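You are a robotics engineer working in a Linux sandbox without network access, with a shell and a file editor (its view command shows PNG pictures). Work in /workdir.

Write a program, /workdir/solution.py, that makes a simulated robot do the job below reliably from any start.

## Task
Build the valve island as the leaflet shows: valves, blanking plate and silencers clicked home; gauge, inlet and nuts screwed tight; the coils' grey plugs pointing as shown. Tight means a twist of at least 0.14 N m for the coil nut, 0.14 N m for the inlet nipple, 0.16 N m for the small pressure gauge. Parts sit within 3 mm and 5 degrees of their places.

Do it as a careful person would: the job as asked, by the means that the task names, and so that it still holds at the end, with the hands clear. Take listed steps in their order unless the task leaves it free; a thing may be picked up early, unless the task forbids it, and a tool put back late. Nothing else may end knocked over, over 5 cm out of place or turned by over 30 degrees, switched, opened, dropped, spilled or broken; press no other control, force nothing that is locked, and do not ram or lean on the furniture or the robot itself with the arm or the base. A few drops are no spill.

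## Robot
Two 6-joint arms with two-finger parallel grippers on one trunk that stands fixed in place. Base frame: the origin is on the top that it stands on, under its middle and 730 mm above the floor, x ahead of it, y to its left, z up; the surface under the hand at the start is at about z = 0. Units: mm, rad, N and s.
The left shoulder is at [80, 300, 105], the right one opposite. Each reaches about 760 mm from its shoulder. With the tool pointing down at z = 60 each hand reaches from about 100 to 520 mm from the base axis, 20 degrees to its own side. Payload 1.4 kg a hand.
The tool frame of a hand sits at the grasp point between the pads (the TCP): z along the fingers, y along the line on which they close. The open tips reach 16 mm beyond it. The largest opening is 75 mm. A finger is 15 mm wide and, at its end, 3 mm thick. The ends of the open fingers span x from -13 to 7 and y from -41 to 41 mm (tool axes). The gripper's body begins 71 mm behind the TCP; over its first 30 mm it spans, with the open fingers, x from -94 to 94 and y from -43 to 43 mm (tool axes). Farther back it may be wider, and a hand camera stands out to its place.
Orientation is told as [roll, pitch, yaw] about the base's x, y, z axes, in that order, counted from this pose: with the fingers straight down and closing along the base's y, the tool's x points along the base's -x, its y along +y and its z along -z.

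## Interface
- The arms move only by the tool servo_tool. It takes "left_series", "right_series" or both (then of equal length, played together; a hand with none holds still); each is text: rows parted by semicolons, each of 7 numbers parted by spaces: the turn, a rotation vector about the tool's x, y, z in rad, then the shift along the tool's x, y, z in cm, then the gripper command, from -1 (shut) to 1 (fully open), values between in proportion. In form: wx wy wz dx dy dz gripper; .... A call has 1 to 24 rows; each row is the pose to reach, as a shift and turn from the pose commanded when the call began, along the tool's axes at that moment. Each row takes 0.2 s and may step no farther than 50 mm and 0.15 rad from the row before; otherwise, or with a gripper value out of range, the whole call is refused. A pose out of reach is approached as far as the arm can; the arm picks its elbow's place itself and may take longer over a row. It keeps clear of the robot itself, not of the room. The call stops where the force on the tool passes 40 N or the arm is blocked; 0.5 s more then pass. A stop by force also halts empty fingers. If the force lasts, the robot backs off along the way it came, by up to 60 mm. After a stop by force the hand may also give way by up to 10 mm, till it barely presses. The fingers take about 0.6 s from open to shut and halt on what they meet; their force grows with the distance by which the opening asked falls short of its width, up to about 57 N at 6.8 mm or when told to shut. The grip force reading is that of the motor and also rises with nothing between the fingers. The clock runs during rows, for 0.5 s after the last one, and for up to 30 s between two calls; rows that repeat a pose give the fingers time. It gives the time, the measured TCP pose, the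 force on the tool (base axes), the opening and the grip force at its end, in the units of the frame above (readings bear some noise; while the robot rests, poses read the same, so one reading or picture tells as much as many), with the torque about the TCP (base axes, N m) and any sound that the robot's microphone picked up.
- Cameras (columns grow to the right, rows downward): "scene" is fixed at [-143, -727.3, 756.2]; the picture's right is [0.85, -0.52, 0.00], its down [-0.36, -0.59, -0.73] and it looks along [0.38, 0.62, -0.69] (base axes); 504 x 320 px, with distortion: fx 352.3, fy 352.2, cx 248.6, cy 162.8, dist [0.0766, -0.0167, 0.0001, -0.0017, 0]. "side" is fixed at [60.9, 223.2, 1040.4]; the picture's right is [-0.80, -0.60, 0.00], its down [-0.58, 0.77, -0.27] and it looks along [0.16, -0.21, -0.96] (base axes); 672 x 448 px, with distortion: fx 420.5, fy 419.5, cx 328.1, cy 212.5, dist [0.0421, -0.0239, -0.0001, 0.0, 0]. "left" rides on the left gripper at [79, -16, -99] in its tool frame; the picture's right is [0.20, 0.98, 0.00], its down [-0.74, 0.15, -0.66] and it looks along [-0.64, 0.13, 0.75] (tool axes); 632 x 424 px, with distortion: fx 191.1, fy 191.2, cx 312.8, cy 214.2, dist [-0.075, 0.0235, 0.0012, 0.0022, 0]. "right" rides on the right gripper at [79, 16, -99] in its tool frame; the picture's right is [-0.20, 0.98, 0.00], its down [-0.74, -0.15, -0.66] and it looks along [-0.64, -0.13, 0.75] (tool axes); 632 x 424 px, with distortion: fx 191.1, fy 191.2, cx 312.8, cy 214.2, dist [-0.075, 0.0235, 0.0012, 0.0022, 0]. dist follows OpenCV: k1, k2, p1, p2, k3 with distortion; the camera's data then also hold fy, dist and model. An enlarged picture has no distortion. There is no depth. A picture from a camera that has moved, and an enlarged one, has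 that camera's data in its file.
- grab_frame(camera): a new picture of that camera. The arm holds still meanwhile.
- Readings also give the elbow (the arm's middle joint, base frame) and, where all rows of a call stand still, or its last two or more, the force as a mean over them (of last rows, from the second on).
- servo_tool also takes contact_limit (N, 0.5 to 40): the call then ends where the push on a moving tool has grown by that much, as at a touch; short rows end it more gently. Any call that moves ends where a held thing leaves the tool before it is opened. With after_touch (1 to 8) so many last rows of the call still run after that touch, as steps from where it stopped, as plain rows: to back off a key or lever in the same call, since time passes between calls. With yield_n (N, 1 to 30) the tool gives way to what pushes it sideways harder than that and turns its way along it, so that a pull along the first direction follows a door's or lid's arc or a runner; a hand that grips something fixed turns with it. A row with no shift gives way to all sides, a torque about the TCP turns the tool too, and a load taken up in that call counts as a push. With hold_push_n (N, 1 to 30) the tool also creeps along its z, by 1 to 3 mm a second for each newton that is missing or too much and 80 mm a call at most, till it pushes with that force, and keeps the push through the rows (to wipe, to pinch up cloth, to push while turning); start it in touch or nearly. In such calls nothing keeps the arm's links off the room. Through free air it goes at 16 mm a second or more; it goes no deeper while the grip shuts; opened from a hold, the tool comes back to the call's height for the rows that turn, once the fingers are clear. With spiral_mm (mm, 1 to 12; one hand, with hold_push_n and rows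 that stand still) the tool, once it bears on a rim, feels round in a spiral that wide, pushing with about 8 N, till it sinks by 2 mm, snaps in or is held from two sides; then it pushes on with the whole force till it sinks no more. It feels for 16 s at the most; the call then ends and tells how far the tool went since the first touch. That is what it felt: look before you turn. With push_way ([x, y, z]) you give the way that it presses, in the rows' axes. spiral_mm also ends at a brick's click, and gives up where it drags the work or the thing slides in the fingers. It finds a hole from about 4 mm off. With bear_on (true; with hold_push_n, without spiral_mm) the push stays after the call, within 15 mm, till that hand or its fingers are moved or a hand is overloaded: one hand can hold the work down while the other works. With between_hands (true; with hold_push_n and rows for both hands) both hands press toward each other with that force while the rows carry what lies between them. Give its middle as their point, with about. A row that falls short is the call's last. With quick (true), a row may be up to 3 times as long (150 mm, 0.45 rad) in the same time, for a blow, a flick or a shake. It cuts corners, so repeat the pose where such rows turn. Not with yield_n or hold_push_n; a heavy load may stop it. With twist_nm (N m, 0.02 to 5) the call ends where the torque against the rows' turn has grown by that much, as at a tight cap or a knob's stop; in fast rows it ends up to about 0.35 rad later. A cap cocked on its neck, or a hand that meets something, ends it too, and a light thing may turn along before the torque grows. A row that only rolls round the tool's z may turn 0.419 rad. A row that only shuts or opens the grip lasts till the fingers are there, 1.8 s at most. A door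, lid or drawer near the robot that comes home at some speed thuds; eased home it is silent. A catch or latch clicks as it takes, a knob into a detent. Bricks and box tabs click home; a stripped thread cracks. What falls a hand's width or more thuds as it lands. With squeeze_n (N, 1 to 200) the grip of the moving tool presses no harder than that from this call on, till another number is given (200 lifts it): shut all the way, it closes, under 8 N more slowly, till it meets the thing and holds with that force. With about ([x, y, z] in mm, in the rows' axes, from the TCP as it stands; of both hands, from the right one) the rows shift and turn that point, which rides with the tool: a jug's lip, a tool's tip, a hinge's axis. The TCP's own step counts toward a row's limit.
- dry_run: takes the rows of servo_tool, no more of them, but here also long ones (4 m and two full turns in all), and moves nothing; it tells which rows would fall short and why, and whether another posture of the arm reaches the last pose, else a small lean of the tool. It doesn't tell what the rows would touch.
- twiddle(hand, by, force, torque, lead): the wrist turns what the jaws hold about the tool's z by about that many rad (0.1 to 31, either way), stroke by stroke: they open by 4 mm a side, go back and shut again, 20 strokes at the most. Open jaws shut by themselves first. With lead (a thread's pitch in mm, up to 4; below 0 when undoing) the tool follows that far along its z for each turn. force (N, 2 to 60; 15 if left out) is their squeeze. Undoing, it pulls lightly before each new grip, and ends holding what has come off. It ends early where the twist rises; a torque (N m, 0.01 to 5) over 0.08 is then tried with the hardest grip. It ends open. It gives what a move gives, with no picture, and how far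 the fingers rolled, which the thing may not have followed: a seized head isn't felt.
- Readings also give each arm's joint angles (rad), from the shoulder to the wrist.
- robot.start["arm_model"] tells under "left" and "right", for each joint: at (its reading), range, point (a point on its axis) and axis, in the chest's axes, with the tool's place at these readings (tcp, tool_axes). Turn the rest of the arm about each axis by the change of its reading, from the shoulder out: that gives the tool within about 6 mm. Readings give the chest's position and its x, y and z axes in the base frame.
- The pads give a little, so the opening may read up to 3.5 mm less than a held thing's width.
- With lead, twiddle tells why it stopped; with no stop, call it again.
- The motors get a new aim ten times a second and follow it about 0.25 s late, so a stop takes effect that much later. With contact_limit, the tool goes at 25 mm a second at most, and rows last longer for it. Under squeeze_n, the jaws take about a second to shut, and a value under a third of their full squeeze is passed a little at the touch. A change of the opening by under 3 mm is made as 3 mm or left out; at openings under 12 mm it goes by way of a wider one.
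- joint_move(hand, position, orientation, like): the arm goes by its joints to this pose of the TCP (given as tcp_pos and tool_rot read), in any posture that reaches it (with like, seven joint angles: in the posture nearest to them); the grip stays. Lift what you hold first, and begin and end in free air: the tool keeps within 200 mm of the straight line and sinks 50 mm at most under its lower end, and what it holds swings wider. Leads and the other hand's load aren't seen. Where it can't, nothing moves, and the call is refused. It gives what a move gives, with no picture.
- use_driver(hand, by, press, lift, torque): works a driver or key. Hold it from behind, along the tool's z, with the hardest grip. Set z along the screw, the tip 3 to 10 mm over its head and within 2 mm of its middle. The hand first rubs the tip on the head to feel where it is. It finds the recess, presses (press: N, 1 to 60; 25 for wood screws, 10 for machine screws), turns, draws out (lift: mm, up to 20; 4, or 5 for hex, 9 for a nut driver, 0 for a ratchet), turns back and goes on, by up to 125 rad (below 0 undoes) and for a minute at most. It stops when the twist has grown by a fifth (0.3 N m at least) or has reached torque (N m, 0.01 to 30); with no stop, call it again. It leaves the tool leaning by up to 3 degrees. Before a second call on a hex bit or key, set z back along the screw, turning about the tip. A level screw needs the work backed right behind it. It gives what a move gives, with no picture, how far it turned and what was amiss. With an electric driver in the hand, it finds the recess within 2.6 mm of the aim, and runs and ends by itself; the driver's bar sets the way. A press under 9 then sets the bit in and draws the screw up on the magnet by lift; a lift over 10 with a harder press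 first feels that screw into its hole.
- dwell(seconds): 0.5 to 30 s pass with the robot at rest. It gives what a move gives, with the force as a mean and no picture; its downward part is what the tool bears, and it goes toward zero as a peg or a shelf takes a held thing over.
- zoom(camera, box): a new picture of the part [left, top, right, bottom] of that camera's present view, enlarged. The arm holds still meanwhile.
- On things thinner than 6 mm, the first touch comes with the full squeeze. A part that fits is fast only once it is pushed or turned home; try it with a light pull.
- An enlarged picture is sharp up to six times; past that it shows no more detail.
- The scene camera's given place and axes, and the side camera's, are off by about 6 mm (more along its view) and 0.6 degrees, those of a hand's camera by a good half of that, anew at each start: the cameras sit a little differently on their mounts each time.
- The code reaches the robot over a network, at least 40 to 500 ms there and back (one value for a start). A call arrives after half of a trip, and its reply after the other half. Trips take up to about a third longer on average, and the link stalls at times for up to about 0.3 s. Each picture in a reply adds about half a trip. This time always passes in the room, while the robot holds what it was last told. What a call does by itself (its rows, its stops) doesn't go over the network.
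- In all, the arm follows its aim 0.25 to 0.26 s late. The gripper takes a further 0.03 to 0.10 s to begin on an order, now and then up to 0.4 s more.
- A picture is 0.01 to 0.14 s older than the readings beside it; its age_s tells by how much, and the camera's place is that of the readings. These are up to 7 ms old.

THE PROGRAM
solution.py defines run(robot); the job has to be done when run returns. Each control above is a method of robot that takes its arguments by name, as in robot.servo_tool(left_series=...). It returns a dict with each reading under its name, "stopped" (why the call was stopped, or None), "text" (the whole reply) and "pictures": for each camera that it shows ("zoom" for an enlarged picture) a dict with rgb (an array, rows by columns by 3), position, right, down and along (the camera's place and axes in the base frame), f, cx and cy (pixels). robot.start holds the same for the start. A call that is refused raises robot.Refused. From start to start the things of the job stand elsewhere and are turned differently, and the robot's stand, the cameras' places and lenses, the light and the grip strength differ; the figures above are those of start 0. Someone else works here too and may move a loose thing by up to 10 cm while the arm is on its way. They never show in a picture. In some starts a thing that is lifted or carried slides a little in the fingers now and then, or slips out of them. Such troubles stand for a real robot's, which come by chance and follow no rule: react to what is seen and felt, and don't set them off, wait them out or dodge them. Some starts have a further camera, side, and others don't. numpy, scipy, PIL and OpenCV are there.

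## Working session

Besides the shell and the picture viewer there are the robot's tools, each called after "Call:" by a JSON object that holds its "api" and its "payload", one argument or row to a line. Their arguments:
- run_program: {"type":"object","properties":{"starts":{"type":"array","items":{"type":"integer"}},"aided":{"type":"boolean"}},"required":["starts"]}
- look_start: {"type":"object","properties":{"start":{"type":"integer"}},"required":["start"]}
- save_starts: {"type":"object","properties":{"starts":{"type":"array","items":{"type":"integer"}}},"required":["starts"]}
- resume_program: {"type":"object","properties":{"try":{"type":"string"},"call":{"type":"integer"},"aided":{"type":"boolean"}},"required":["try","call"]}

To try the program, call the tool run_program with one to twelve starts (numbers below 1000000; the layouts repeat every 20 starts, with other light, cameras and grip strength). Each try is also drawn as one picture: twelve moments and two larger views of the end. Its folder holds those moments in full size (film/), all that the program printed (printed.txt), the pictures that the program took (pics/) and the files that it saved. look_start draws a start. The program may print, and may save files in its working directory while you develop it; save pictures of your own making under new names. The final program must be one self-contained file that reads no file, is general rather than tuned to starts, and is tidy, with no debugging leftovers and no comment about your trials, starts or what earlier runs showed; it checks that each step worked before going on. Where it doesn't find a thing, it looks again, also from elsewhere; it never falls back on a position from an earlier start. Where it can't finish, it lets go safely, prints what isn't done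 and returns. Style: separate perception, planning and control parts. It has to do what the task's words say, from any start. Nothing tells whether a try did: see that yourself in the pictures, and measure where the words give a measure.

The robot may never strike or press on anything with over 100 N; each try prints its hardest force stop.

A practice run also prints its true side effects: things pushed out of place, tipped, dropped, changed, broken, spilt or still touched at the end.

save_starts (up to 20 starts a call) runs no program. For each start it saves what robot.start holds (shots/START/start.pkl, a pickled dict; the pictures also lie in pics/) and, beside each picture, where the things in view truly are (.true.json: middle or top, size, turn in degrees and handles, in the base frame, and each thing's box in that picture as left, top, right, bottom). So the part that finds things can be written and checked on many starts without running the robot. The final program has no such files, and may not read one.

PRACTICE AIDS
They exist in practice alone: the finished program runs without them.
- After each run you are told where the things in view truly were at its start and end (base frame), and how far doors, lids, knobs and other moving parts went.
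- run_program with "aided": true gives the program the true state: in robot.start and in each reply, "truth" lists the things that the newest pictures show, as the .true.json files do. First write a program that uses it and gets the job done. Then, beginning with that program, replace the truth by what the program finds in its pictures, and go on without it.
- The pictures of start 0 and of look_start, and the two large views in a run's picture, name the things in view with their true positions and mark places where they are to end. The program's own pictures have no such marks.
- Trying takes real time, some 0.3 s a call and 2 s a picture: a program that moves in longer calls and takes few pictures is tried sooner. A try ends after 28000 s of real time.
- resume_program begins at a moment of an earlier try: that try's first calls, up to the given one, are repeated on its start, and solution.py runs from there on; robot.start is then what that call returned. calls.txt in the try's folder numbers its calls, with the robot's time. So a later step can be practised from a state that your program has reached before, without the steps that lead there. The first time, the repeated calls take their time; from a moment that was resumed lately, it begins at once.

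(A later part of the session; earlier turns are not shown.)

```bash
cd /workdir && cat src/45_scene.py src/50_space.py
```

```text
# ======================================================================================
# Perception: what is known of the scene
# ======================================================================================

def prior_in(frame, shift_spread, turn_spread):
    """Spreads told in another frame (its pose in the thing's), as information on the thing's pose."""
    back = frame[:3, :3].T
    rates = np.block([[back, back @ np.cross(np.eye(3), frame[:3, 3]).T], [np.zeros((3, 3)), back]])
    return rates.T @ information(shift_spread, turn_spread) @ rates


def levelled_part(kind, place):
    """The pose with the nearest way of resting taken exactly, if it is close to one."""
    ups = carry(turn(Z, circle_steps(min(kind.shape.folds, 360))), [*kind.ups, -Z]).reshape(-1, 3) @ place[:3, :3].T
    up, centre = ups[ups[:, 2].argmax()], pose(position=carry(place, kind.shape.centre))
    return centre @ aligning(up, Z) @ inverse(centre) @ place if up[2] > np.cos(0.08) else place


def squared(kind, place):
    """Turns a round part about its own axis so that its x points as far up as it can."""
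    lies = kind.shape.folds > 24 and np.hypot(*place[2, :2]) > 0.1
    return place @ turn(Z, np.arctan2(place[2, 1], place[2, 0]) * lies)


@lru_cache(2)
def island_with(seats):
    return joined([(MANIFOLD, np.eye(4)), *[(seat.kind.shape, seat.centred) for seat in seats]])


def fit_held(part, tool, picture, others):
    """Fits a part between the fingers, where it can only slide or pivot along the pads."""
    prior = prior_in(inverse(part.place) @ tool, [3, 0.5, 3], [0.015, 0.08, 0.015])
    picture.expect(others)

    def fit(start):
        found = fit_edges(part.shape, start, [picture], (2, 1.2, 0.6, 0.35, 0.25), prior, expected=part.place)
        return judge(part.shape, found, [picture])

    pivots = tool @ shift(0, 0, 8) @ turn(Y, 0.09 * np.arange(-3, 4)) @ shift(0, 0, -8) @ inverse(tool)
    best = max(map(fit, pivots @ part.place), key=lambda fit: fit.score)
    if best.share < 0.65:
        steps = RANDOM.normal(size=(300, 6)) * [4, 0.3, 4, 0.01, 0.2, 0.01]
        starts = tool @ as_pose(steps) @ inverse(tool) @ part.place
        starts, _ = climb(part.shape, starts, [picture], [(10, 2, 0.5), (4, 30, 0.5)], np.repeat([1.5, 0.03], 3))
        best = max(best, *map(fit, starts), key=lambda fit: fit.score)
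    return best


class Scene:
    def __init__(self, arms):
        self.feet = [Thing(FOOT_PLATE, shift(*arm.base)) for arm in arms]
        self.barriers = [Thing(POLE, np.eye(4)), *[Thing(FOOT_GUARD, foot.place) for foot in self.feet]]
        self.boards, self.leaflet, self.table, self.manifold = [], None, None, None
        self.parts, self.clutter = [], np.zeros((0, 3))
        self.unexplored = [Thing(block(100, 800, -800, 800, 80), np.eye(4))]

    @property
    def furniture(self):
        return [*self.feet, *self.boards, *[thing for thing in [self.leaflet] if thing]]

    def having(self, state):
        return [part for part in self.parts if part.state == state]

    def loose(self, kind):
        return [part for part in self.having("loose") if part.kind is kind]

    def occupant(self, seat):
        return next((part for part in self.having("fitted") if part.seat is seat), None)

    def empty_seats(self):
        return [seat for seat in SEATS if not self.occupant(seat)]

    @property
    def island(self):
        """The manifold's shape with all that is fitted to it."""
        return island_with(tuple(part.seat for part in self.having("fitted")))

    def things(self, without=()):
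        """All that stands on the table."""
        things = [*self.furniture, self.manifold, *self.having("loose"), *self.having("fitted")]
        return [thing for thing in things if thing and thing not in without]

    def around(self, point, reach, without=()):
        return [thing for thing in self.things(without)
                if norm(thing.centre - point) < thing.shape.radius + reach]

    def obstacles(self, without=()):
        walls = [Thing(wall, self.table.place) for wall in WALLS]
        return [*self.things(without), *self.barriers, *walls, *self.unexplored]

    def missing(self):
        return NEEDED - Counter(part.kind for part in self.parts)

    def move_manifold(self, place):
        for part in self.having("fitted"):
            part.place = place @ inverse(self.manifold.place) @ part.place
        self.manifold.place = place

    def fit_island(self, picture):
        """Fits the manifold, with all that is on it, near its known pose."""
        others = [*self.having("held"), *[part for part in self.having("loose") if norm(part.centre - self.manifold.centre) < 200]]
        prior = information([10, 10, 4], [0.01, 0.01, 0.04])
        fits = [fit_edges(self.island, self.manifold.place, [picture], widths, prior, others)
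                for widths in ((1.5, 0.8, 0.5, 0.3), (5, 3, 1.5, 0.8, 0.5, 0.3))]
        if max(fit.share for fit in fits) < 0.5:
            fits += [fit_edges(self.island, moved(self.manifold.place, 6 * way), [picture],
                               (4, 2, 1, 0.5, 0.3), prior, others) for way in (X, Y, Z, -X, -Y, -Z)]
        return max(fits, key=lambda fit: fit.share)

    def fit_seated(self, part, picture):
        """Fits a part on the axis of its seat, anywhere between its first touch and home."""
        near, home = self.around(part.centre, 80, [part]), self.manifold.place @ part.seat.centred
        picture.expect(near)
        yaws = {NIPPLE_KIND: [np.pi / 6], COIL_KIND: circle_steps(24)[1:]}.get(part.kind, [])
        starts = [home @ shift(0, 0, height) for height in np.arange(0, part.seat.travel + 1, 3.5)]
        starts += [home @ turn(Z, yaw) for yaw in yaws]
        prior = information([0.3, 0.3, 4], [0.005, 0.005, 0.2])
        fits = [fit_edges(part.shape, start, [picture], (2, 1.2, 0.7, 0.4), prior, near) for start in starts]
        return max((judge(part.shape, fit, [picture]) for fit in fits), key=lambda fit: fit.score)

    def ground(self):
        """What loose parts may lie on."""
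        return Relief([*self.furniture, self.manifold, *self.having("fitted")])

    def lay(self, part, place):
        """Notes that a part lies loose at about this pose."""
        place = squared(part.kind, levelled_part(part.kind, place))
        gap = support_gap(part.kind.body, place, self.ground())
        part.place, part.state, part.seat = moved(place, -gap * (-8 < gap < 3.5) * Z), "loose", None

    def refit(self, part, pictures, margin=1.0):
        """Fits a part that rests near its known pose."""
        near = self.around(part.centre, 80, [part])
        for picture in pictures:
            picture.expect(near)
        starts = [fit_edges(part.shape, moved(part.place, 3 * way), pictures, (2.5, 1.3),
                            information(4, 0.015), near).place for way in (0 * X, X, -X, Y, -Y)]
        starts = np.array([part.place, *starts])
        fit = fit_part(part.kind, starts[part.shape.unlike(starts, 0.7, 6)], pictures, near, (1.5, 0.8, 0.4), margin)
        if fit.share < 0.8:
            spread = np.repeat([3.0, 0.1], 3)
            starts, _ = climb(part.shape, part.place[None], pictures, [(6, 200, 1), (3, 40, 0.5)], spread)
            other = fit_part(part.kind, starts, pictures, near, (2.5, 1.5, 0.8, 0.4), margin)
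            fit = max(fit, other, key=lambda fit: fit.score)
        return fit

    def update(self, pictures):
        """Checks the loose parts that these pictures show, and searches them for missing ones."""
        for part in self.having("loose"):
            near = self.around(part.centre, 60, [part])
            views = best_views(pictures, part.centre, 0.7 * part.shape.radius, 3, near)
            if len(views) >= 2:
                fit = self.refit(part, views)
                part.place = fit.place
                if not certain(fit):
                    self.parts.remove(part)
        known = self.things()
        for picture in pictures:
            picture.expect(known)
        ground = self.ground()
        far, middle, _ = self.table.place[:3, 3]
        colours = ColourMap(pictures, ground, (60, middle - TABLE_WIDTH / 2), (far, middle + TABLE_WIDTH / 2))
        self.parts += find_parts(self.missing(), pictures, colours, ground, known)
        for part in self.having("loose"):
            self.lay(part, part.place)
        if self.unexplored:
            cells = colours.clutter()
            self.clutter = cells[Relief(self.things()).height(cells, 5) <= cells[:, 2] + 1]
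# ======================================================================================
# Planning: free space, paths and viewpoints
# ======================================================================================

class Relief:
    """The heights of what stands on the table, for asking how clear of it points are."""

    CELL, CORNER, SIZE = 1.5, np.array([-150.0, -780.0]), (620, 1040)
    RADII = (0, 1.5, 3, 4.5, 7.5, 12, 21, 45)

    def __init__(self, things):
        heights = np.zeros(self.SIZE, np.float32)
        for shape, place in things:
            for solid in shape.solids:
                self.raise_to(heights, solid, place)
        self.layers = [heights]
        for inner, outer in zip(self.RADII, self.RADII[1:]):
            width = 2 * round((outer - inner) / self.CELL) + 1
            brush = cv2.getStructuringElement(cv2.MORPH_ELLIPSE, (width, width))
            self.layers.append(cv2.dilate(self.layers[-1], brush))
        self.layers = np.array(self.layers).reshape(len(self.RADII), -1)

    def cells(self, points):
        return np.rint((points[..., :2] - self.CORNER) / self.CELL).astype(np.int32).clip(
            0, np.array(self.SIZE) - 1)

    def raise_to(self, heights, solid, place):
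        cells = self.cells(carry(place, solid.corners))
        (x0, y0), (x1, y1) = cells.min(0), cells.max(0) + 1
        grid = np.moveaxis(np.mgrid[x0:x1, y0:y1], 0, -1) * self.CELL + self.CORNER
        top, bottom = np.full(grid.shape[:2], np.inf), np.full(grid.shape[:2], -np.inf)
        for *normal, offset in solid.planes @ inverse(place):
            level = (0.5 * np.hypot(*normal[:2]) - offset - grid @ normal[:2]) / (normal[2] or 1e-9)
            top, bottom = (np.minimum(top, level), bottom) if normal[2] >= 0 else (top, np.maximum(bottom, level))
        patch = heights[x0:x1, y0:y1]
        patch[:] = np.where(top >= bottom, np.maximum(patch, top), patch)

    def height(self, points, layer=0):
        cells = self.cells(points)
        return self.layers[layer][cells[..., 0] * self.SIZE[1] + cells[..., 1]]

    def clearance(self, points):
        """The least clearance within each set of points, up to 21 mm; below 0 when inside."""
        cells = self.cells(points)
        index = cells[..., 0] * self.SIZE[1] + cells[..., 1]
        over = [(points[..., 2] - layer[index]).min(-1) for layer in self.layers[:-1]]
        sideways = [np.maximum(gap, radius) for gap, radius in zip(over[1:], self.RADII)]
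        return np.min([over[0], *sideways], 0).clip(None, self.RADII[-2])


@cache
def hand_points(gap, side):
    """Points on the fingers' ends, on the rest of the hand, and the hand's corners."""
    shape = hand_shape(gap, side)
    ends = np.r_[Shape(finger_solids(gap), spacing=4.0).points, shape.corners]
    rest = np.r_[shape.points, shape.corners, shape.surface(120)[0]]
    return ends[ends[:, 2] > -14], rest[rest[:, 2] <= -14], shape.corners


def distance_to_rod(points, start, end):
    span, points = (end - start)[..., None, :], points - start[..., None, :]
    share = ((points * span).sum(-1) / (span * span).sum(-1)).clip(0, 1)
    return norm(points - share[..., None] * span).min(-1)


def limbs_clear(arm, joints, gap, relief):
    """Whether the limbs keep off the room, the hand off its arm, the wrist off the foot's axis."""
    frames = link_frames(arm.foot, joints)
    shoulder, elbow, wrist, knuckle = (frame[..., :3, 3] for frame in frames[:4])
    limbs = np.stack([knuckle, knuckle - 60 * frames[3][..., :3, 0], wrist, elbow,
                      (wrist + elbow) / 2, (shoulder + elbow) / 2], -2)
    hand = carry(frames[-1], hand_points(int(np.ceil(gap)), arm.side)[2])
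    return (((limbs[..., 2] - relief.height(limbs, -1)).min(-1) > 50)
            & (((knuckle - arm.foot) * frames[0][..., :3, 0]).sum(-1) > 70)
            & (distance_to_rod(limbs[..., :3, :], shoulder, elbow) > 145)
            & (distance_to_rod(hand, shoulder, elbow) > 60)
            & (distance_to_rod(hand, arm.foot, shoulder) > 85))


def room_for(arm, joints, gap, relief, load=None):
    """The clearance of the fingers' ends, and of the rest of the hand with the load's points."""
    ends, rest, _ = hand_points(int(np.ceil(gap)), arm.side)
    tools = arm.tool_at(joints)
    rest = relief.clearance(carry(tools, rest if load is None else np.r_[rest, load]))
    return (relief.clearance(carry(tools, ends)),
            np.where(limbs_clear(arm, joints, gap, relief), rest, np.minimum(rest, -10)))


def folded(heading):
    """A posture with the hand high and near the arm's foot."""
    return np.array([heading, -0.3, 1.6, 1.45, 0.0, 0.0])


def hover_over(arm, tool, relief, least, room, load=None):
    """Joints for a clear pose over the tool's; it leans outward where the arm needs that."""
    across = unit(np.cross(tool[:3, 3] - arm.foot, Z))
    rises, leans = grid_of(least + np.array([0, 10, 20, 35, 50, 70]), [0, 0.08, 0.16, 0.25, 0.4]).reshape(-1, 2).T
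    joints = arm.joints_for(pose(position=tool[:3, 3] + rises[:, None] * Z) @ turn(across, leans) @ pose(tool[:3, :3]))
    joints = joints[joint_margin(joints) > 0.02]
    if len(joints):
        return joints[np.minimum(np.minimum(*room_for(arm, joints, arm.opening, relief, load)), room).argmax()]


def tour(postures, start):
    """The postures' indices in an order that keeps the ways short."""
    left, order = list(range(len(postures))), []
    while left:
        order.append(left.pop(norm(postures[left] - start).argmin()))
        start = postures[order[-1]]
    return order


def spread_out(points, count, first=0):
    """The indices of points that lie far from each other."""
    chosen, distances = [first], norm(points - points[first])
    while len(chosen) < min(count, len(points)):
        chosen.append(distances.argmax())
        distances = np.minimum(distances, norm(points - points[chosen[-1]]))
    return chosen


def way_lengths(path):
    return np.r_[0, np.cumsum(np.abs(np.diff(path, axis=0)) @ [400, 400, 400, 240, 170, 100])]


class Route:
    """Plans the joints from an arm's aim to a goal."""

    def __init__(self, arm, goal, relief, load=None):
        self.arm, self.goal, self.relief, self.load = arm, goal, relief, load
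        self.at_start, self.at_goal = self.room(np.array([arm.aim, goal]))

    def room(self, joints):
        return np.minimum(*room_for(self.arm, joints, self.arm.gap, self.relief, self.load))

    def room_needed(self, path):
        """20 mm, but less near the ends."""
        gone = way_lengths(path)
        return np.minimum(self.at_start + gone / 10, self.at_goal + (gone[-1] - gone) / 10).clip(None, 21) - 1

    @staticmethod
    def detours(joints):
        raised, fold = np.array([0, -0.55, -0.15, 0, 0, 0]), (folded(joints[0]) - joints) * [1, 1, 1, 1, 1, 0]
        return joints + np.array([0 * raised, raised / 4, raised / 2, fold / 2, raised, fold])

    def by_way_of(self, vias):
        corners = [self.arm.aim, *np.clip(vias, JOINT_LOW + 0.03, JOINT_HIGH - 0.03), self.goal]
        path = np.concatenate([np.linspace(a, b, 2 + int(np.abs(b - a).max() / 0.04))
                               for a, b in zip(corners, corners[1:])])
        lack = (self.room_needed(path) - self.room(path)).clip(0)
        return lack.max() + lack.mean(), vias, path

    def lowered(self, path):
        """The path, as low as there is room for, so that a load that slips doesn't fall far."""
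        tools, gone = self.arm.tool_at(path), way_lengths(path)
        depths, going = np.zeros(len(path)), np.arange(1, len(path) - 1)
        while len(going):
            joints = self.arm.joints_for(moved(tools[going], -(depths[going, None] + 8) * Z))
            fine = joint_margin(joints) > 0.03
            fine[fine] = self.room(joints[fine]) >= 20
            going = going[fine]
            depths[going] += 8
        depths = (depths + 1.5 * np.abs(gone[:, None] - gone)).min(1)
        joints = self.arm.joints_for(moved(tools, -depths[:, None] * Z))
        return np.where(depths[:, None] > 0, joints, path)

    def plan(self):
        """The path, by way of two higher postures where needed; None if there is none."""
        pairs, best = sorted(np.ndindex(6, 6), key=sum), (np.inf, None, None)
        for count in range(300):
            if count < len(pairs):
                vias = np.array([self.detours(self.arm.aim)[pairs[count][0]],
                                 self.detours(self.goal)[pairs[count][1]]])
            else:
                vias = best[1] + RANDOM.normal(size=(2, 6)) * RANDOM.random((2, 1)) * [0.3, 0.2, 0.3, 0.3, 0.3, 1]
            best = min(best, self.by_way_of(vias), key=lambda way: way[0])
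            if best[0] <= count / 30:
                return best[2] if self.load is None else self.lowered(best[2])
        return None


def viewpoints(arm, target, distance, relief, slants=(0.3, 0.6, 0.9), load=None):
    """Clear postures whose camera sees the target past the fingers, and the lines of sight."""
    sights = np.array([turn(Z, bearing)[:3, :3] @ [np.sin(slant), 0, np.cos(slant)]
                       for slant in slants for bearing in circle_steps(12)])
    looking = np.array([aligning(Z, -sight) for sight in sights])
    looking[:, :3, 3] = target + distance * sights
    cameras = (looking[:, None, None] @ turn(Z, circle_steps(16))[:, None]
               @ turn(X, [-0.2, -0.55]))
    joints = arm.joints_for(cameras.reshape(-1, 4, 4) @ inverse(arm.mount))
    sights = np.repeat(sights, 32, 0)
    fine = joint_margin(joints) > 0.1
    joints, sights = joints[fine], sights[fine]
    fine = tilt_of(arm.tool_at(joints) @ TOOL_DOWN) < 1.15
    joints, sights = joints[fine], sights[fine]
    fine = np.minimum(*room_for(arm, joints, arm.gap, relief, load)) >= 20
    return joints[fine], sights[fine]
```

```bash
cd /workdir && cat src/55_grasps.py src/57_berth.py
```

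```text
# ======================================================================================
# Planning: grasps, and the way of a part to its seat
# ======================================================================================

TIP = 16.0                 # the fingers end this far beyond the TCP
LIFT = 30.0                # straight way above each grasp
PLAYS = (5.0, 2.5)         # between a loose part and each finger that comes to take it
SEAT_PLAY = 3.5            # between a fitted part and each finger that lets go of it
PAD = grid_of(np.arange(-7, 4.1, 1), [0.0], np.arange(-2, TIP + 0.1, 1.5)).reshape(-1, 3)


@dataclass
class Grasps:
    tools: np.ndarray                 # the tool's poses in the part's frame
    widths: np.ndarray
    costs: np.ndarray

    def turned(self, turns):
        """These grasps, in each of the turns."""
        return Grasps((turns[:, None] @ self.tools).reshape(-1, 4, 4),
                      np.tile(self.widths, len(turns)), np.tile(self.costs, len(turns)))


@cache
def grasps_of(kind, offsets=(0,)):
    """All grasps whose pads lie well on the part while the rest of the hand keeps off it.

    The grip's point lies at several depths between the pads, and at these offsets across them."""
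    shape, found = kind.body, []
    turns = (turn(Y, circle_steps(48))[:, None] @ turn(Z, [0, np.pi])).reshape(-1, 4, 4)
    seatings = pose(position=grid_of(offsets, [0], np.array([3.5, 7, 11]) - TIP).reshape(-1, 3))
    for point, direction, width in kind.grips:
        tools = (shift(*point) @ aligning(Y, direction) @ turns[:, None] @ seatings).reshape(-1, 4, 4)
        touch = np.min([(shape.depth(carry(tools, PAD + side * (width / 2 - 0.5) * Y)) > 0).mean(1)
                        for side in (1, -1)], 0)
        ends, rest, _ = hand_points(int(width) + 3, 1)
        fingers = np.r_[ends[::2], rest[norm(rest) < 70], PAD[::3] + (width / 2 + 1) * Y,
                        PAD[::3] - (width / 2 + 1) * Y]
        fine = touch > 0.07
        fine[fine] = shape.depth(carry(tools[fine], fingers)).max(1) < 0
        cost = 0.25 / touch[fine] + norm(point - shape.centre) / 25
        found.append((tools[fine], np.full(len(cost), width), cost))
    return Grasps(*map(np.concatenate, zip(*found)))


def opening_for(width, play):
    return min(width + 2 * play, OPEN)


def way_out(tools):
    """The direction along the pads that is nearest to straight up."""
    return unit(Z - tools[..., :3, 1] * tools[..., 2:3, 1])


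def over_table(tools, widths):
    """Whether the open hand stays above z = 0."""
    fine = np.zeros(len(tools), bool)
    for width in np.unique(widths):
        corners, these = hand_points(int(width) + 10, 1)[2], widths == width
        heights = tools[these, 2, :3] @ corners.T + tools[these, 2, 3:]
        fine[these] = (heights > np.where(corners[:, 2] > -14, 1.2, 2.5)).all(1)
    return fine


def strain(arm, tools, widths, relief, rise=LIFT, play=5.0, leeway=1.2):
    """A cost for holding the open hand at each pose and rising from it; endless where it can't."""
    if len(tools) > 10000:
        return np.concatenate([strain(arm, *half, relief, rise, play, leeway)
                               for half in zip(np.array_split(tools, 2), np.array_split(widths, 2))])
    costs = np.full(len(tools), np.inf)
    near = np.flatnonzero(over_table(tools, widths) & (norm(tools[:, :3, 3] - arm.foot) < 700))
    joints = arm.joints_for(tools[near])
    margin = np.minimum(joint_margin(joints), joint_margin(arm.joints_for(moved(tools[near], rise * Z))))
    for width in np.unique(widths):
        these = np.flatnonzero((widths[near] == width) & (margin > 0.03))
        for chunk in np.array_split(these, 1 + len(these) // 500):
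            ends, rest = room_for(arm, joints[chunk], opening_for(width, play), relief)
            fine = (ends >= leeway) & (rest >= 2 * leeway)
            costs[near[chunk[fine]]] = (3 / ends[fine].clip(0.5) + 6 / rest[fine].clip(1)
                                        + 0.12 / margin[chunk[fine]])
    for mishap in arm.mishaps:
        costs[near] += 4 * np.exp(-np.nan_to_num(norm(joints - mishap) / 0.3) ** 2)
    return costs + 3 * np.abs(tools[:, 2, 1])


def grounded(shape, place):
    return moved(place, -carry(place, shape.corners)[:, 2].min() * Z)


@cache
def holds_of(kind):
    """The ways to hold a kind that stands at the origin, or is tipped and will settle there.

    For each: the grasp's index, the stance's index, the tip, the held pose and the settled one."""
    shape, grasps, rows = kind.body, grasps_of(kind), []
    for stance, up in enumerate(kind.stands):
        rest = grounded(shape, aligning(up, Z) @ inverse(shift(*shape.centre)))
        corners, left = carry(rest, shape.corners), np.ones(len(grasps.tools), bool)
        tips = [(0.0, X), *product((kind.slack / 2, kind.slack), (X, -X, Y, -Y))]
        for (tip, way), twin in product(tips, kind.turns):
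            edge = pose(position=way * (corners[corners[:, 2] < 1] @ way).max())
            held = grounded(shape, edge @ turn(np.cross(Z, way), tip) @ inverse(edge) @ rest @ twin)
            tools = held @ grasps.tools
            fine = left & (np.abs(tools[:, 2, 1]) < 0.06 + tip) & over_table(tools, grasps.widths)
            rows += [(index, stance, tip, held, rest @ twin) for index in np.flatnonzero(fine)]
            left &= ~fine
    return [np.array(column) for column in zip(*rows)]


def free_spots(scene, relief, arms, radius, shunned):
    """Level, roomy places: some within easy reach of each arm, some that both can reach."""
    def around(diameter):
        return spots[:, None] + np.c_[ring(diameter, 16), np.zeros(16)]

    spots = grid_of(np.arange(150, 470, 10.0), np.arange(-570, 571, 10.0), [0.0]).reshape(-1, 3)
    spots[:, 2] = relief.height(spots)
    for point in shunned:
        spots = spots[norm(spots[:, :2] - point[:2]) > 110]
    if len(scene.clutter):
        spots = spots[cKDTree(scene.clutter[:, :2]).query(spots[:, :2], [4])[0][:, 0] > radius + 5]
    spots = spots[(relief.height(spots, 6) < np.minimum(spots[:, 2], BOARD_TOP) + 1)
                  & (relief.height(around(44)).min(1) > spots[:, 2] - 1)]
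    uneven = (np.abs(relief.height(around(2 * radius + 6), 3) - spots[:, 2:]) > 1).mean(1)
    crowd = np.mean([relief.height(around(diameter), 6) > 25 for diameter in (70, 130, 220)], (0, 2))
    outs, chosen = np.array([norm(spots - arm.foot) for arm in arms]), []
    for out in (*outs, outs.max(0)):
        count = len(chosen) + 4
        for spot in spots[np.argsort(4 * uneven + 4 * crowd + np.abs(out - 320) / 80)]:
            if len(chosen) < count and all(norm(spot - other) > 45 for other in chosen):
                chosen.append(spot)
    return np.reshape(chosen, (-1, 3))


def rests_freely(shape, places, relief):
    """Whether the shape stands on level ground at these poses, with room round it."""
    points = carry(places, shape.outline)
    floor = points[..., 2].min(1, keepdims=True)
    return ((relief.height(points, 4) < floor + 1.5) & (relief.height(points) > floor - 1.5)).all(1)


@dataclass
class Move:
    """One pick and put."""

    arm: object
    part: Thing
    grasp: np.ndarray
    width: float
    play: float                       # between each open finger and the part
    goal: np.ndarray                  # the part's pose as the fingers open
    rest: np.ndarray                  # its pose afterwards
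    seat: Seat                        # None where it is only set down
    cost: float
    origin: np.ndarray                # its pose before

    @property
    def holds(self):
        return self.arm.opening == 0 and self.arm.gap > max(self.width - 12, 4)

    @property
    def load(self):
        """The held part's outline in the tool's frame."""
        return carry(inverse(self.grasp), self.part.shape.outline) if self.part.state == "held" else None


class Planner:
    """Plans backward for one kind: what each grasp leads to, for each arm, and at what cost."""

    def __init__(self, scene, kind, reliefs, shunned=()):
        self.scene, self.kind, self.reliefs, self.shunned = scene, kind, reliefs, shunned
        self.grasps = grasps_of(kind)
        self.costs = {arm: np.full(len(self.grasps.tools), np.inf) for arm in reliefs}
        self.puts = {arm: {} for arm in reliefs}

    def offer(self, arm, indices, costs, goals, rests, seat=None):
        """Keeps for each grasp the cheapest way to put the part."""
        costs = costs + self.grasps.costs[indices]
        order = np.argsort(costs)
        for best in order[np.unique(indices[order], return_index=True)[1]]:
            if costs[best] < self.costs[arm][indices[best]]:
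                self.costs[arm][indices[best]] = costs[best]
                self.puts[arm][indices[best]] = goals[best], rests[best], seat

    def add_seat(self, seat, manifold):
        """Offers the seat to the grasps that suit it; a thread needs the round grip, on its axis."""
        tools, widths = self.kind.turns[:, None] @ self.grasps.tools, self.grasps.widths
        leans, screwed = np.pi - tilt_of(tools), seat.way == "screw"
        coaxial = (norm(tools[..., :2, 3]) < 0.1) & (widths == widths[0])
        ways, indices = np.nonzero((leans <= seat.lean + 0.01) & (coaxial | (not screwed)))
        goals = manifold @ seat.centred @ self.kind.turns[ways]
        tools = goals @ self.grasps.tools[indices]
        for arm, relief in self.reliefs.items():
            costs, *further = (strain(arm, tools @ turn(Z, roll), widths[indices], relief, seat.travel + 8, SEAT_PLAY)
                               for roll in np.arange(0, 0.1 + 2 * screwed, 0.25))
            costs += 1.5 * leans[ways, indices] * (seat.lean < 0.5) + 0.5 * np.isinf(np.cumsum(further, 0)).sum(0)
            self.offer(arm, indices, costs, goals, goals, seat)

    @cached_property
    def stagings(self):
        """Every hold at every free spot and heading: grasp, rest's number, tip, poses and strains."""
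        indices, stances, tips, held, settled = holds_of(self.kind)
        relief = next(iter(self.reliefs.values()))
        spots = free_spots(self.scene, relief, self.reliefs, self.kind.shape.radius, self.shunned)
        ontos = on_table(spots[:, :1], spots[:, 1:2], circle_steps(12), spots[:, 2:])
        rests = ontos[:, :, None] @ settled[np.unique(stances, return_index=True)[1]]
        free = rests_freely(self.kind.body, rests.reshape(-1, 4, 4), relief).reshape(rests.shape[:3])
        spot, heading, hold = np.nonzero(free[..., np.unique(stances, return_inverse=True)[1]])
        onto = ontos[spot, heading]
        alike = (np.abs(settled[hold, 2, 2]) > 0.99) & (self.kind.shape.folds > 2)
        numbers = (spot * 12 + heading * ~alike) * len(self.kind.stands) + stances[hold]
        tools = onto @ (held @ self.grasps.tools[indices])[hold]
        strains = {arm: strain(arm, tools, self.grasps.widths[indices[hold]], relief)
                   + 0.7 * (np.pi - tilt_of(tools)) for arm, relief in self.reliefs.items()}
        fine = np.isfinite(np.min(list(strains.values()), 0))
        onto, hold = onto[fine], hold[fine]
        return (indices[hold], numbers[fine], tips[hold], onto @ held[hold], onto @ settled[hold],
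                {arm: costs[fine] for arm, costs in strains.items()})

    def add_staging(self, at_most=np.inf):
        """Offers to set the part down, at the cost of the best way on from there."""
        indices, numbers, tips, goals, rests, strains = self.stagings
        onward = np.full(numbers.max(initial=0) + 1, at_most)
        for arm, costs in strains.items():
            np.minimum.at(onward, numbers, np.where(tips, np.inf, costs + self.costs[arm][indices]))
        for arm, costs in strains.items():
            self.offer(arm, indices, 2 + costs + 8 * tips + onward[numbers], goals, rests)

    def moves(self, part, reliefs, chance):
        """For each arm and opening, the best move that begins with the part as it lies."""
        for (arm, relief), play in product(reliefs.items(), PLAYS):
            usable = np.isfinite(self.costs[arm]) & np.ones((len(self.kind.turns), 1), bool)
            ways, indices = np.nonzero(usable)
            grasps, widths = self.kind.turns[ways] @ self.grasps.tools[indices], self.grasps.widths[indices]
            totals = (self.costs[arm][indices] + chance * RANDOM.random(len(ways)) + 15 / play - 3
                      + strain(arm, part.place @ grasps, widths, relief, play=play))
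            if np.isfinite(totals).any():
                best = totals.argmin()
                *places, seat = self.puts[arm][indices[best]]
                yield Move(arm, part, grasps[best], widths[best], play,
                           *(places @ inverse(self.kind.turns[ways[best]])), seat, totals[best], part.place)


def cheapest(moves):
    return min(moves, key=lambda move: move.cost, default=None)


def can_take(part, reliefs):
    grasps = grasps_of(part.kind).turned(part.kind.turns)
    return any(np.isfinite(strain(arm, part.place @ grasps.tools, grasps.widths, relief, play=play)).any()
               for (arm, relief), play in product(reliefs.items(), PLAYS))


def plan_toward(scene, seat, reliefs, chance, ignored=()):
    """The next move toward filling the seat; `reliefs` gives each arm's, without some things."""
    loose = scene.loose(seat.kind)
    parts = {part: own for part in loose if can_take(part, own := reliefs([part, *ignored]))}
    if not parts:
        return None
    planner = Planner(scene, seat.kind, reliefs([*parts, *ignored] if len(parts) == 1 else ignored))
    planner.add_seat(seat, scene.manifold.place)
    for stages in range(4):
        move = cheapest(move for part, own in parts.items() for move in planner.moves(part, own, chance))
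        if stages == 3 or move and move.cost < 9 + 7 * stages:
            return move
        planner.add_staging()


def plan_hold(scene, part, reliefs, chance):
    """A move that takes hold of a fitted part and leaves it in its seat."""
    own = reliefs([part])
    planner = Planner(scene, part.kind, own)
    planner.add_seat(part.seat, scene.manifold.place)
    return cheapest(planner.moves(part, own, chance))


def plan_removal(scene, part, reliefs, chance, shunned):
    """A move that takes the part anywhere but near these points."""
    planner = Planner(scene, part.kind, reliefs(), shunned)
    planner.add_staging(0.0)
    return cheapest(planner.moves(part, reliefs([part]), chance))


def rescues(scene, part, reliefs, chance):
    """Moves that take a part by any grasp that just fits in, and lay it as it lies on a free spot."""
    shape, grasps = part.kind.body, grasps_of(part.kind, (-6, -3, 0, 3, 6)).turned(part.kind.turns)
    lying = grounded(shape, moved(part.place, -part.centre))
    for (arm, relief), play in product(reliefs([part]).items(), (4.0, 1.5)):
        costs = (grasps.costs + chance * RANDOM.random(len(grasps.costs)) + 6 / play
                 + strain(arm, part.place @ grasps.tools, grasps.widths, relief, play=play, leeway=-0.1))
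        spots = free_spots(scene, relief, [arm], shape.radius + 10, [part.centre])
        goals = (on_table(spots[:, :1], spots[:, 1:2], circle_steps(12), spots[:, 2:]) @ lying).reshape(-1, 4, 4)
        for index in np.argsort(costs)[:10]:
            grasp, width = grasps.tools[index], grasps.widths[index]
            totals = (costs[index] + norm(goals[:, :3, 3] - part.centre) / 100
                      + strain(arm, goals @ grasp, np.full(len(goals), width), relief))
            if np.isfinite(totals).any():
                goal = goals[totals.argmin()]
                yield Move(arm, part, grasp, width, play, goal, goal, None, totals.min(), part.place)


def plan_room(scene, seat, reliefs, chance):
    """A move that takes a hindering part away from the seat, or from a part that could fill it."""
    points = np.array([carry(scene.manifold.place, seat.at), *[part.centre for part in scene.loose(seat.kind)]])
    others, ignored = [part for part in scene.having("loose") if part.kind is not seat.kind], []
    for part in sorted(others, key=lambda part: norm(points - part.centre).min())[:5]:
        removal = plan_removal(scene, part, reliefs, chance, [*points, part.centre])
        if removal:
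            ignored.append(part)
            if plan_toward(scene, seat, reliefs, chance, ignored):
                return removal
    return None


def plan_rescue(scene, seat, reliefs, chance):
    return cheapest(move for part in scene.loose(seat.kind) for move in rescues(scene, part, reliefs, chance))
# ======================================================================================
# Planning: where the manifold should stand, and how to slide it there
# ======================================================================================

SLIDING_GRASPS = (shift(0, 0, TOP + 2) @ turn(Y, np.pi + np.array([0, 0.2, -0.2, 0.4, -0.4]))[:, None]
                  @ turn(Z, [0, np.pi])).reshape(-1, 4, 4)
MANIFOLD_WIDTH, FLANGE = 67.0, MANIFOLD.corners.max(0)[:2]


@dataclass
class Slide:
    arm: object
    grasp: np.ndarray
    path: np.ndarray                  # the manifold's poses
    blockers: list                    # loose parts that have to go first

    @property
    def swept(self):
        return carry(self.path[::3], [[x, 0, 0] for x in (-110, -40, 40, 110)]).reshape(-1, 3)


def berth_costs(places, scene, arms):
    """By how many mm the seats still to be filled lie out of easy reach, at these poses."""
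    costs = np.zeros(len(places))
    for kind, far in ((NUT_KIND, 360), (COIL_KIND, 400), (NIPPLE_KIND, 410), (GAUGE_KIND, 410)):
        seats = [seat.at for seat in scene.empty_seats() if seat.kind is kind]
        if seats:
            parts = np.mean([part.centre for part in scene.loose(kind)] or [np.zeros(3)], 0)
            seats = carry(places, seats)[..., :2]
            out = norm(seats - min(arms, key=lambda arm: norm(arm.foot - parts)).foot[:2])
            costs += ((out - far).clip(0) + (230 - out).clip(0) + (155 - norm(seats)).clip(0)).max(1)
    return costs


def can_finish(scene, place, reliefs):
    """Whether each empty seat can be reached with a grasp that the table allows, at this pose."""
    island = [(MANIFOLD, place)]
    for seat in SEATS:
        if seat in scene.empty_seats():
            planner = Planner(scene, seat.kind, reliefs([scene.manifold, *scene.parts], island))
            planner.add_seat(seat, place)
            if not np.isfinite([costs[holds_of(seat.kind)[0]] for costs in planner.costs.values()]).any():
                return False
        island.append((seat.kind.shape, place @ seat.centred))
    return True


def in_the_way(part, path):
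    gaps = (np.abs(carry(inverse(path) @ part.place, part.shape.outline)[..., :2]) - FLANGE).max(2).min(1)
    return gaps[1:].min() < min(gaps[0] - 0.5, 5) or gaps[-1] < 12


def plan_slide(scene, reliefs, unmovable):
    """The slide that gains most for its trouble, if any."""
    start, arms = levelled(scene.manifold.place), list(reliefs())
    x, y, yaw = *start[:2, 3], yaw_of(start)
    changes = grid_of(np.arange(200, 321, 15) - x, np.arange(-110, 61, 15) - y, np.arange(-1.6, 1.61, 0.16))
    changes = changes.reshape(-1, 3)
    now = berth_costs(start[None], scene, arms)[0] + 200 * (not can_finish(scene, start, reliefs))
    gains = now - berth_costs(on_table(*(changes + [x, y, yaw]).T), scene, arms) - norm(changes * [1, 1, 100]) / 12
    rim, share = MANIFOLD.points[MANIFOLD.points[:, 2] < 1], np.linspace(0, 1, 16)[:, None]
    ground, options = Relief(scene.obstacles([scene.manifold, *scene.parts])), []
    for index, early in product(np.flatnonzero(gains > 8), (1, 2.5, 0.4)):
        path = on_table(*([x, y, yaw] + changes[index] * share ** [1, 1, early]).T)
        rims = carry(path, rim)
        if max(ground.height(rims[first:], layer).max() for first, layer in ((1, 0), (3, 3), (-1, 5))) < 0.5:
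            blockers = [part for part in scene.having("loose") if in_the_way(part, path)]
            gain = gains[index] - 15 * len(blockers) - abs(early - 1)
            if gain > 8 and not set(blockers) & unmovable:
                options.append((gain, path, blockers))
    for _, path, blockers in sorted(options, key=lambda option: -option[0])[:60]:
        tools = (path[::3, None] @ SLIDING_GRASPS).reshape(-1, 4, 4)
        strains = {arm: strain(arm, tools, np.full(len(tools), MANIFOLD_WIDTH), relief).reshape(6, -1).max(0)
                   + np.pi - tilt_of(SLIDING_GRASPS) for arm, relief in reliefs([scene.manifold, *blockers]).items()}
        arm = min(strains, key=lambda arm: strains[arm].min())
        if np.isfinite(strains[arm].min()) and can_finish(scene, path[-1], reliefs):
            return Slide(arm, SLIDING_GRASPS[strains[arm].argmin()], path, blockers)
    return None
```

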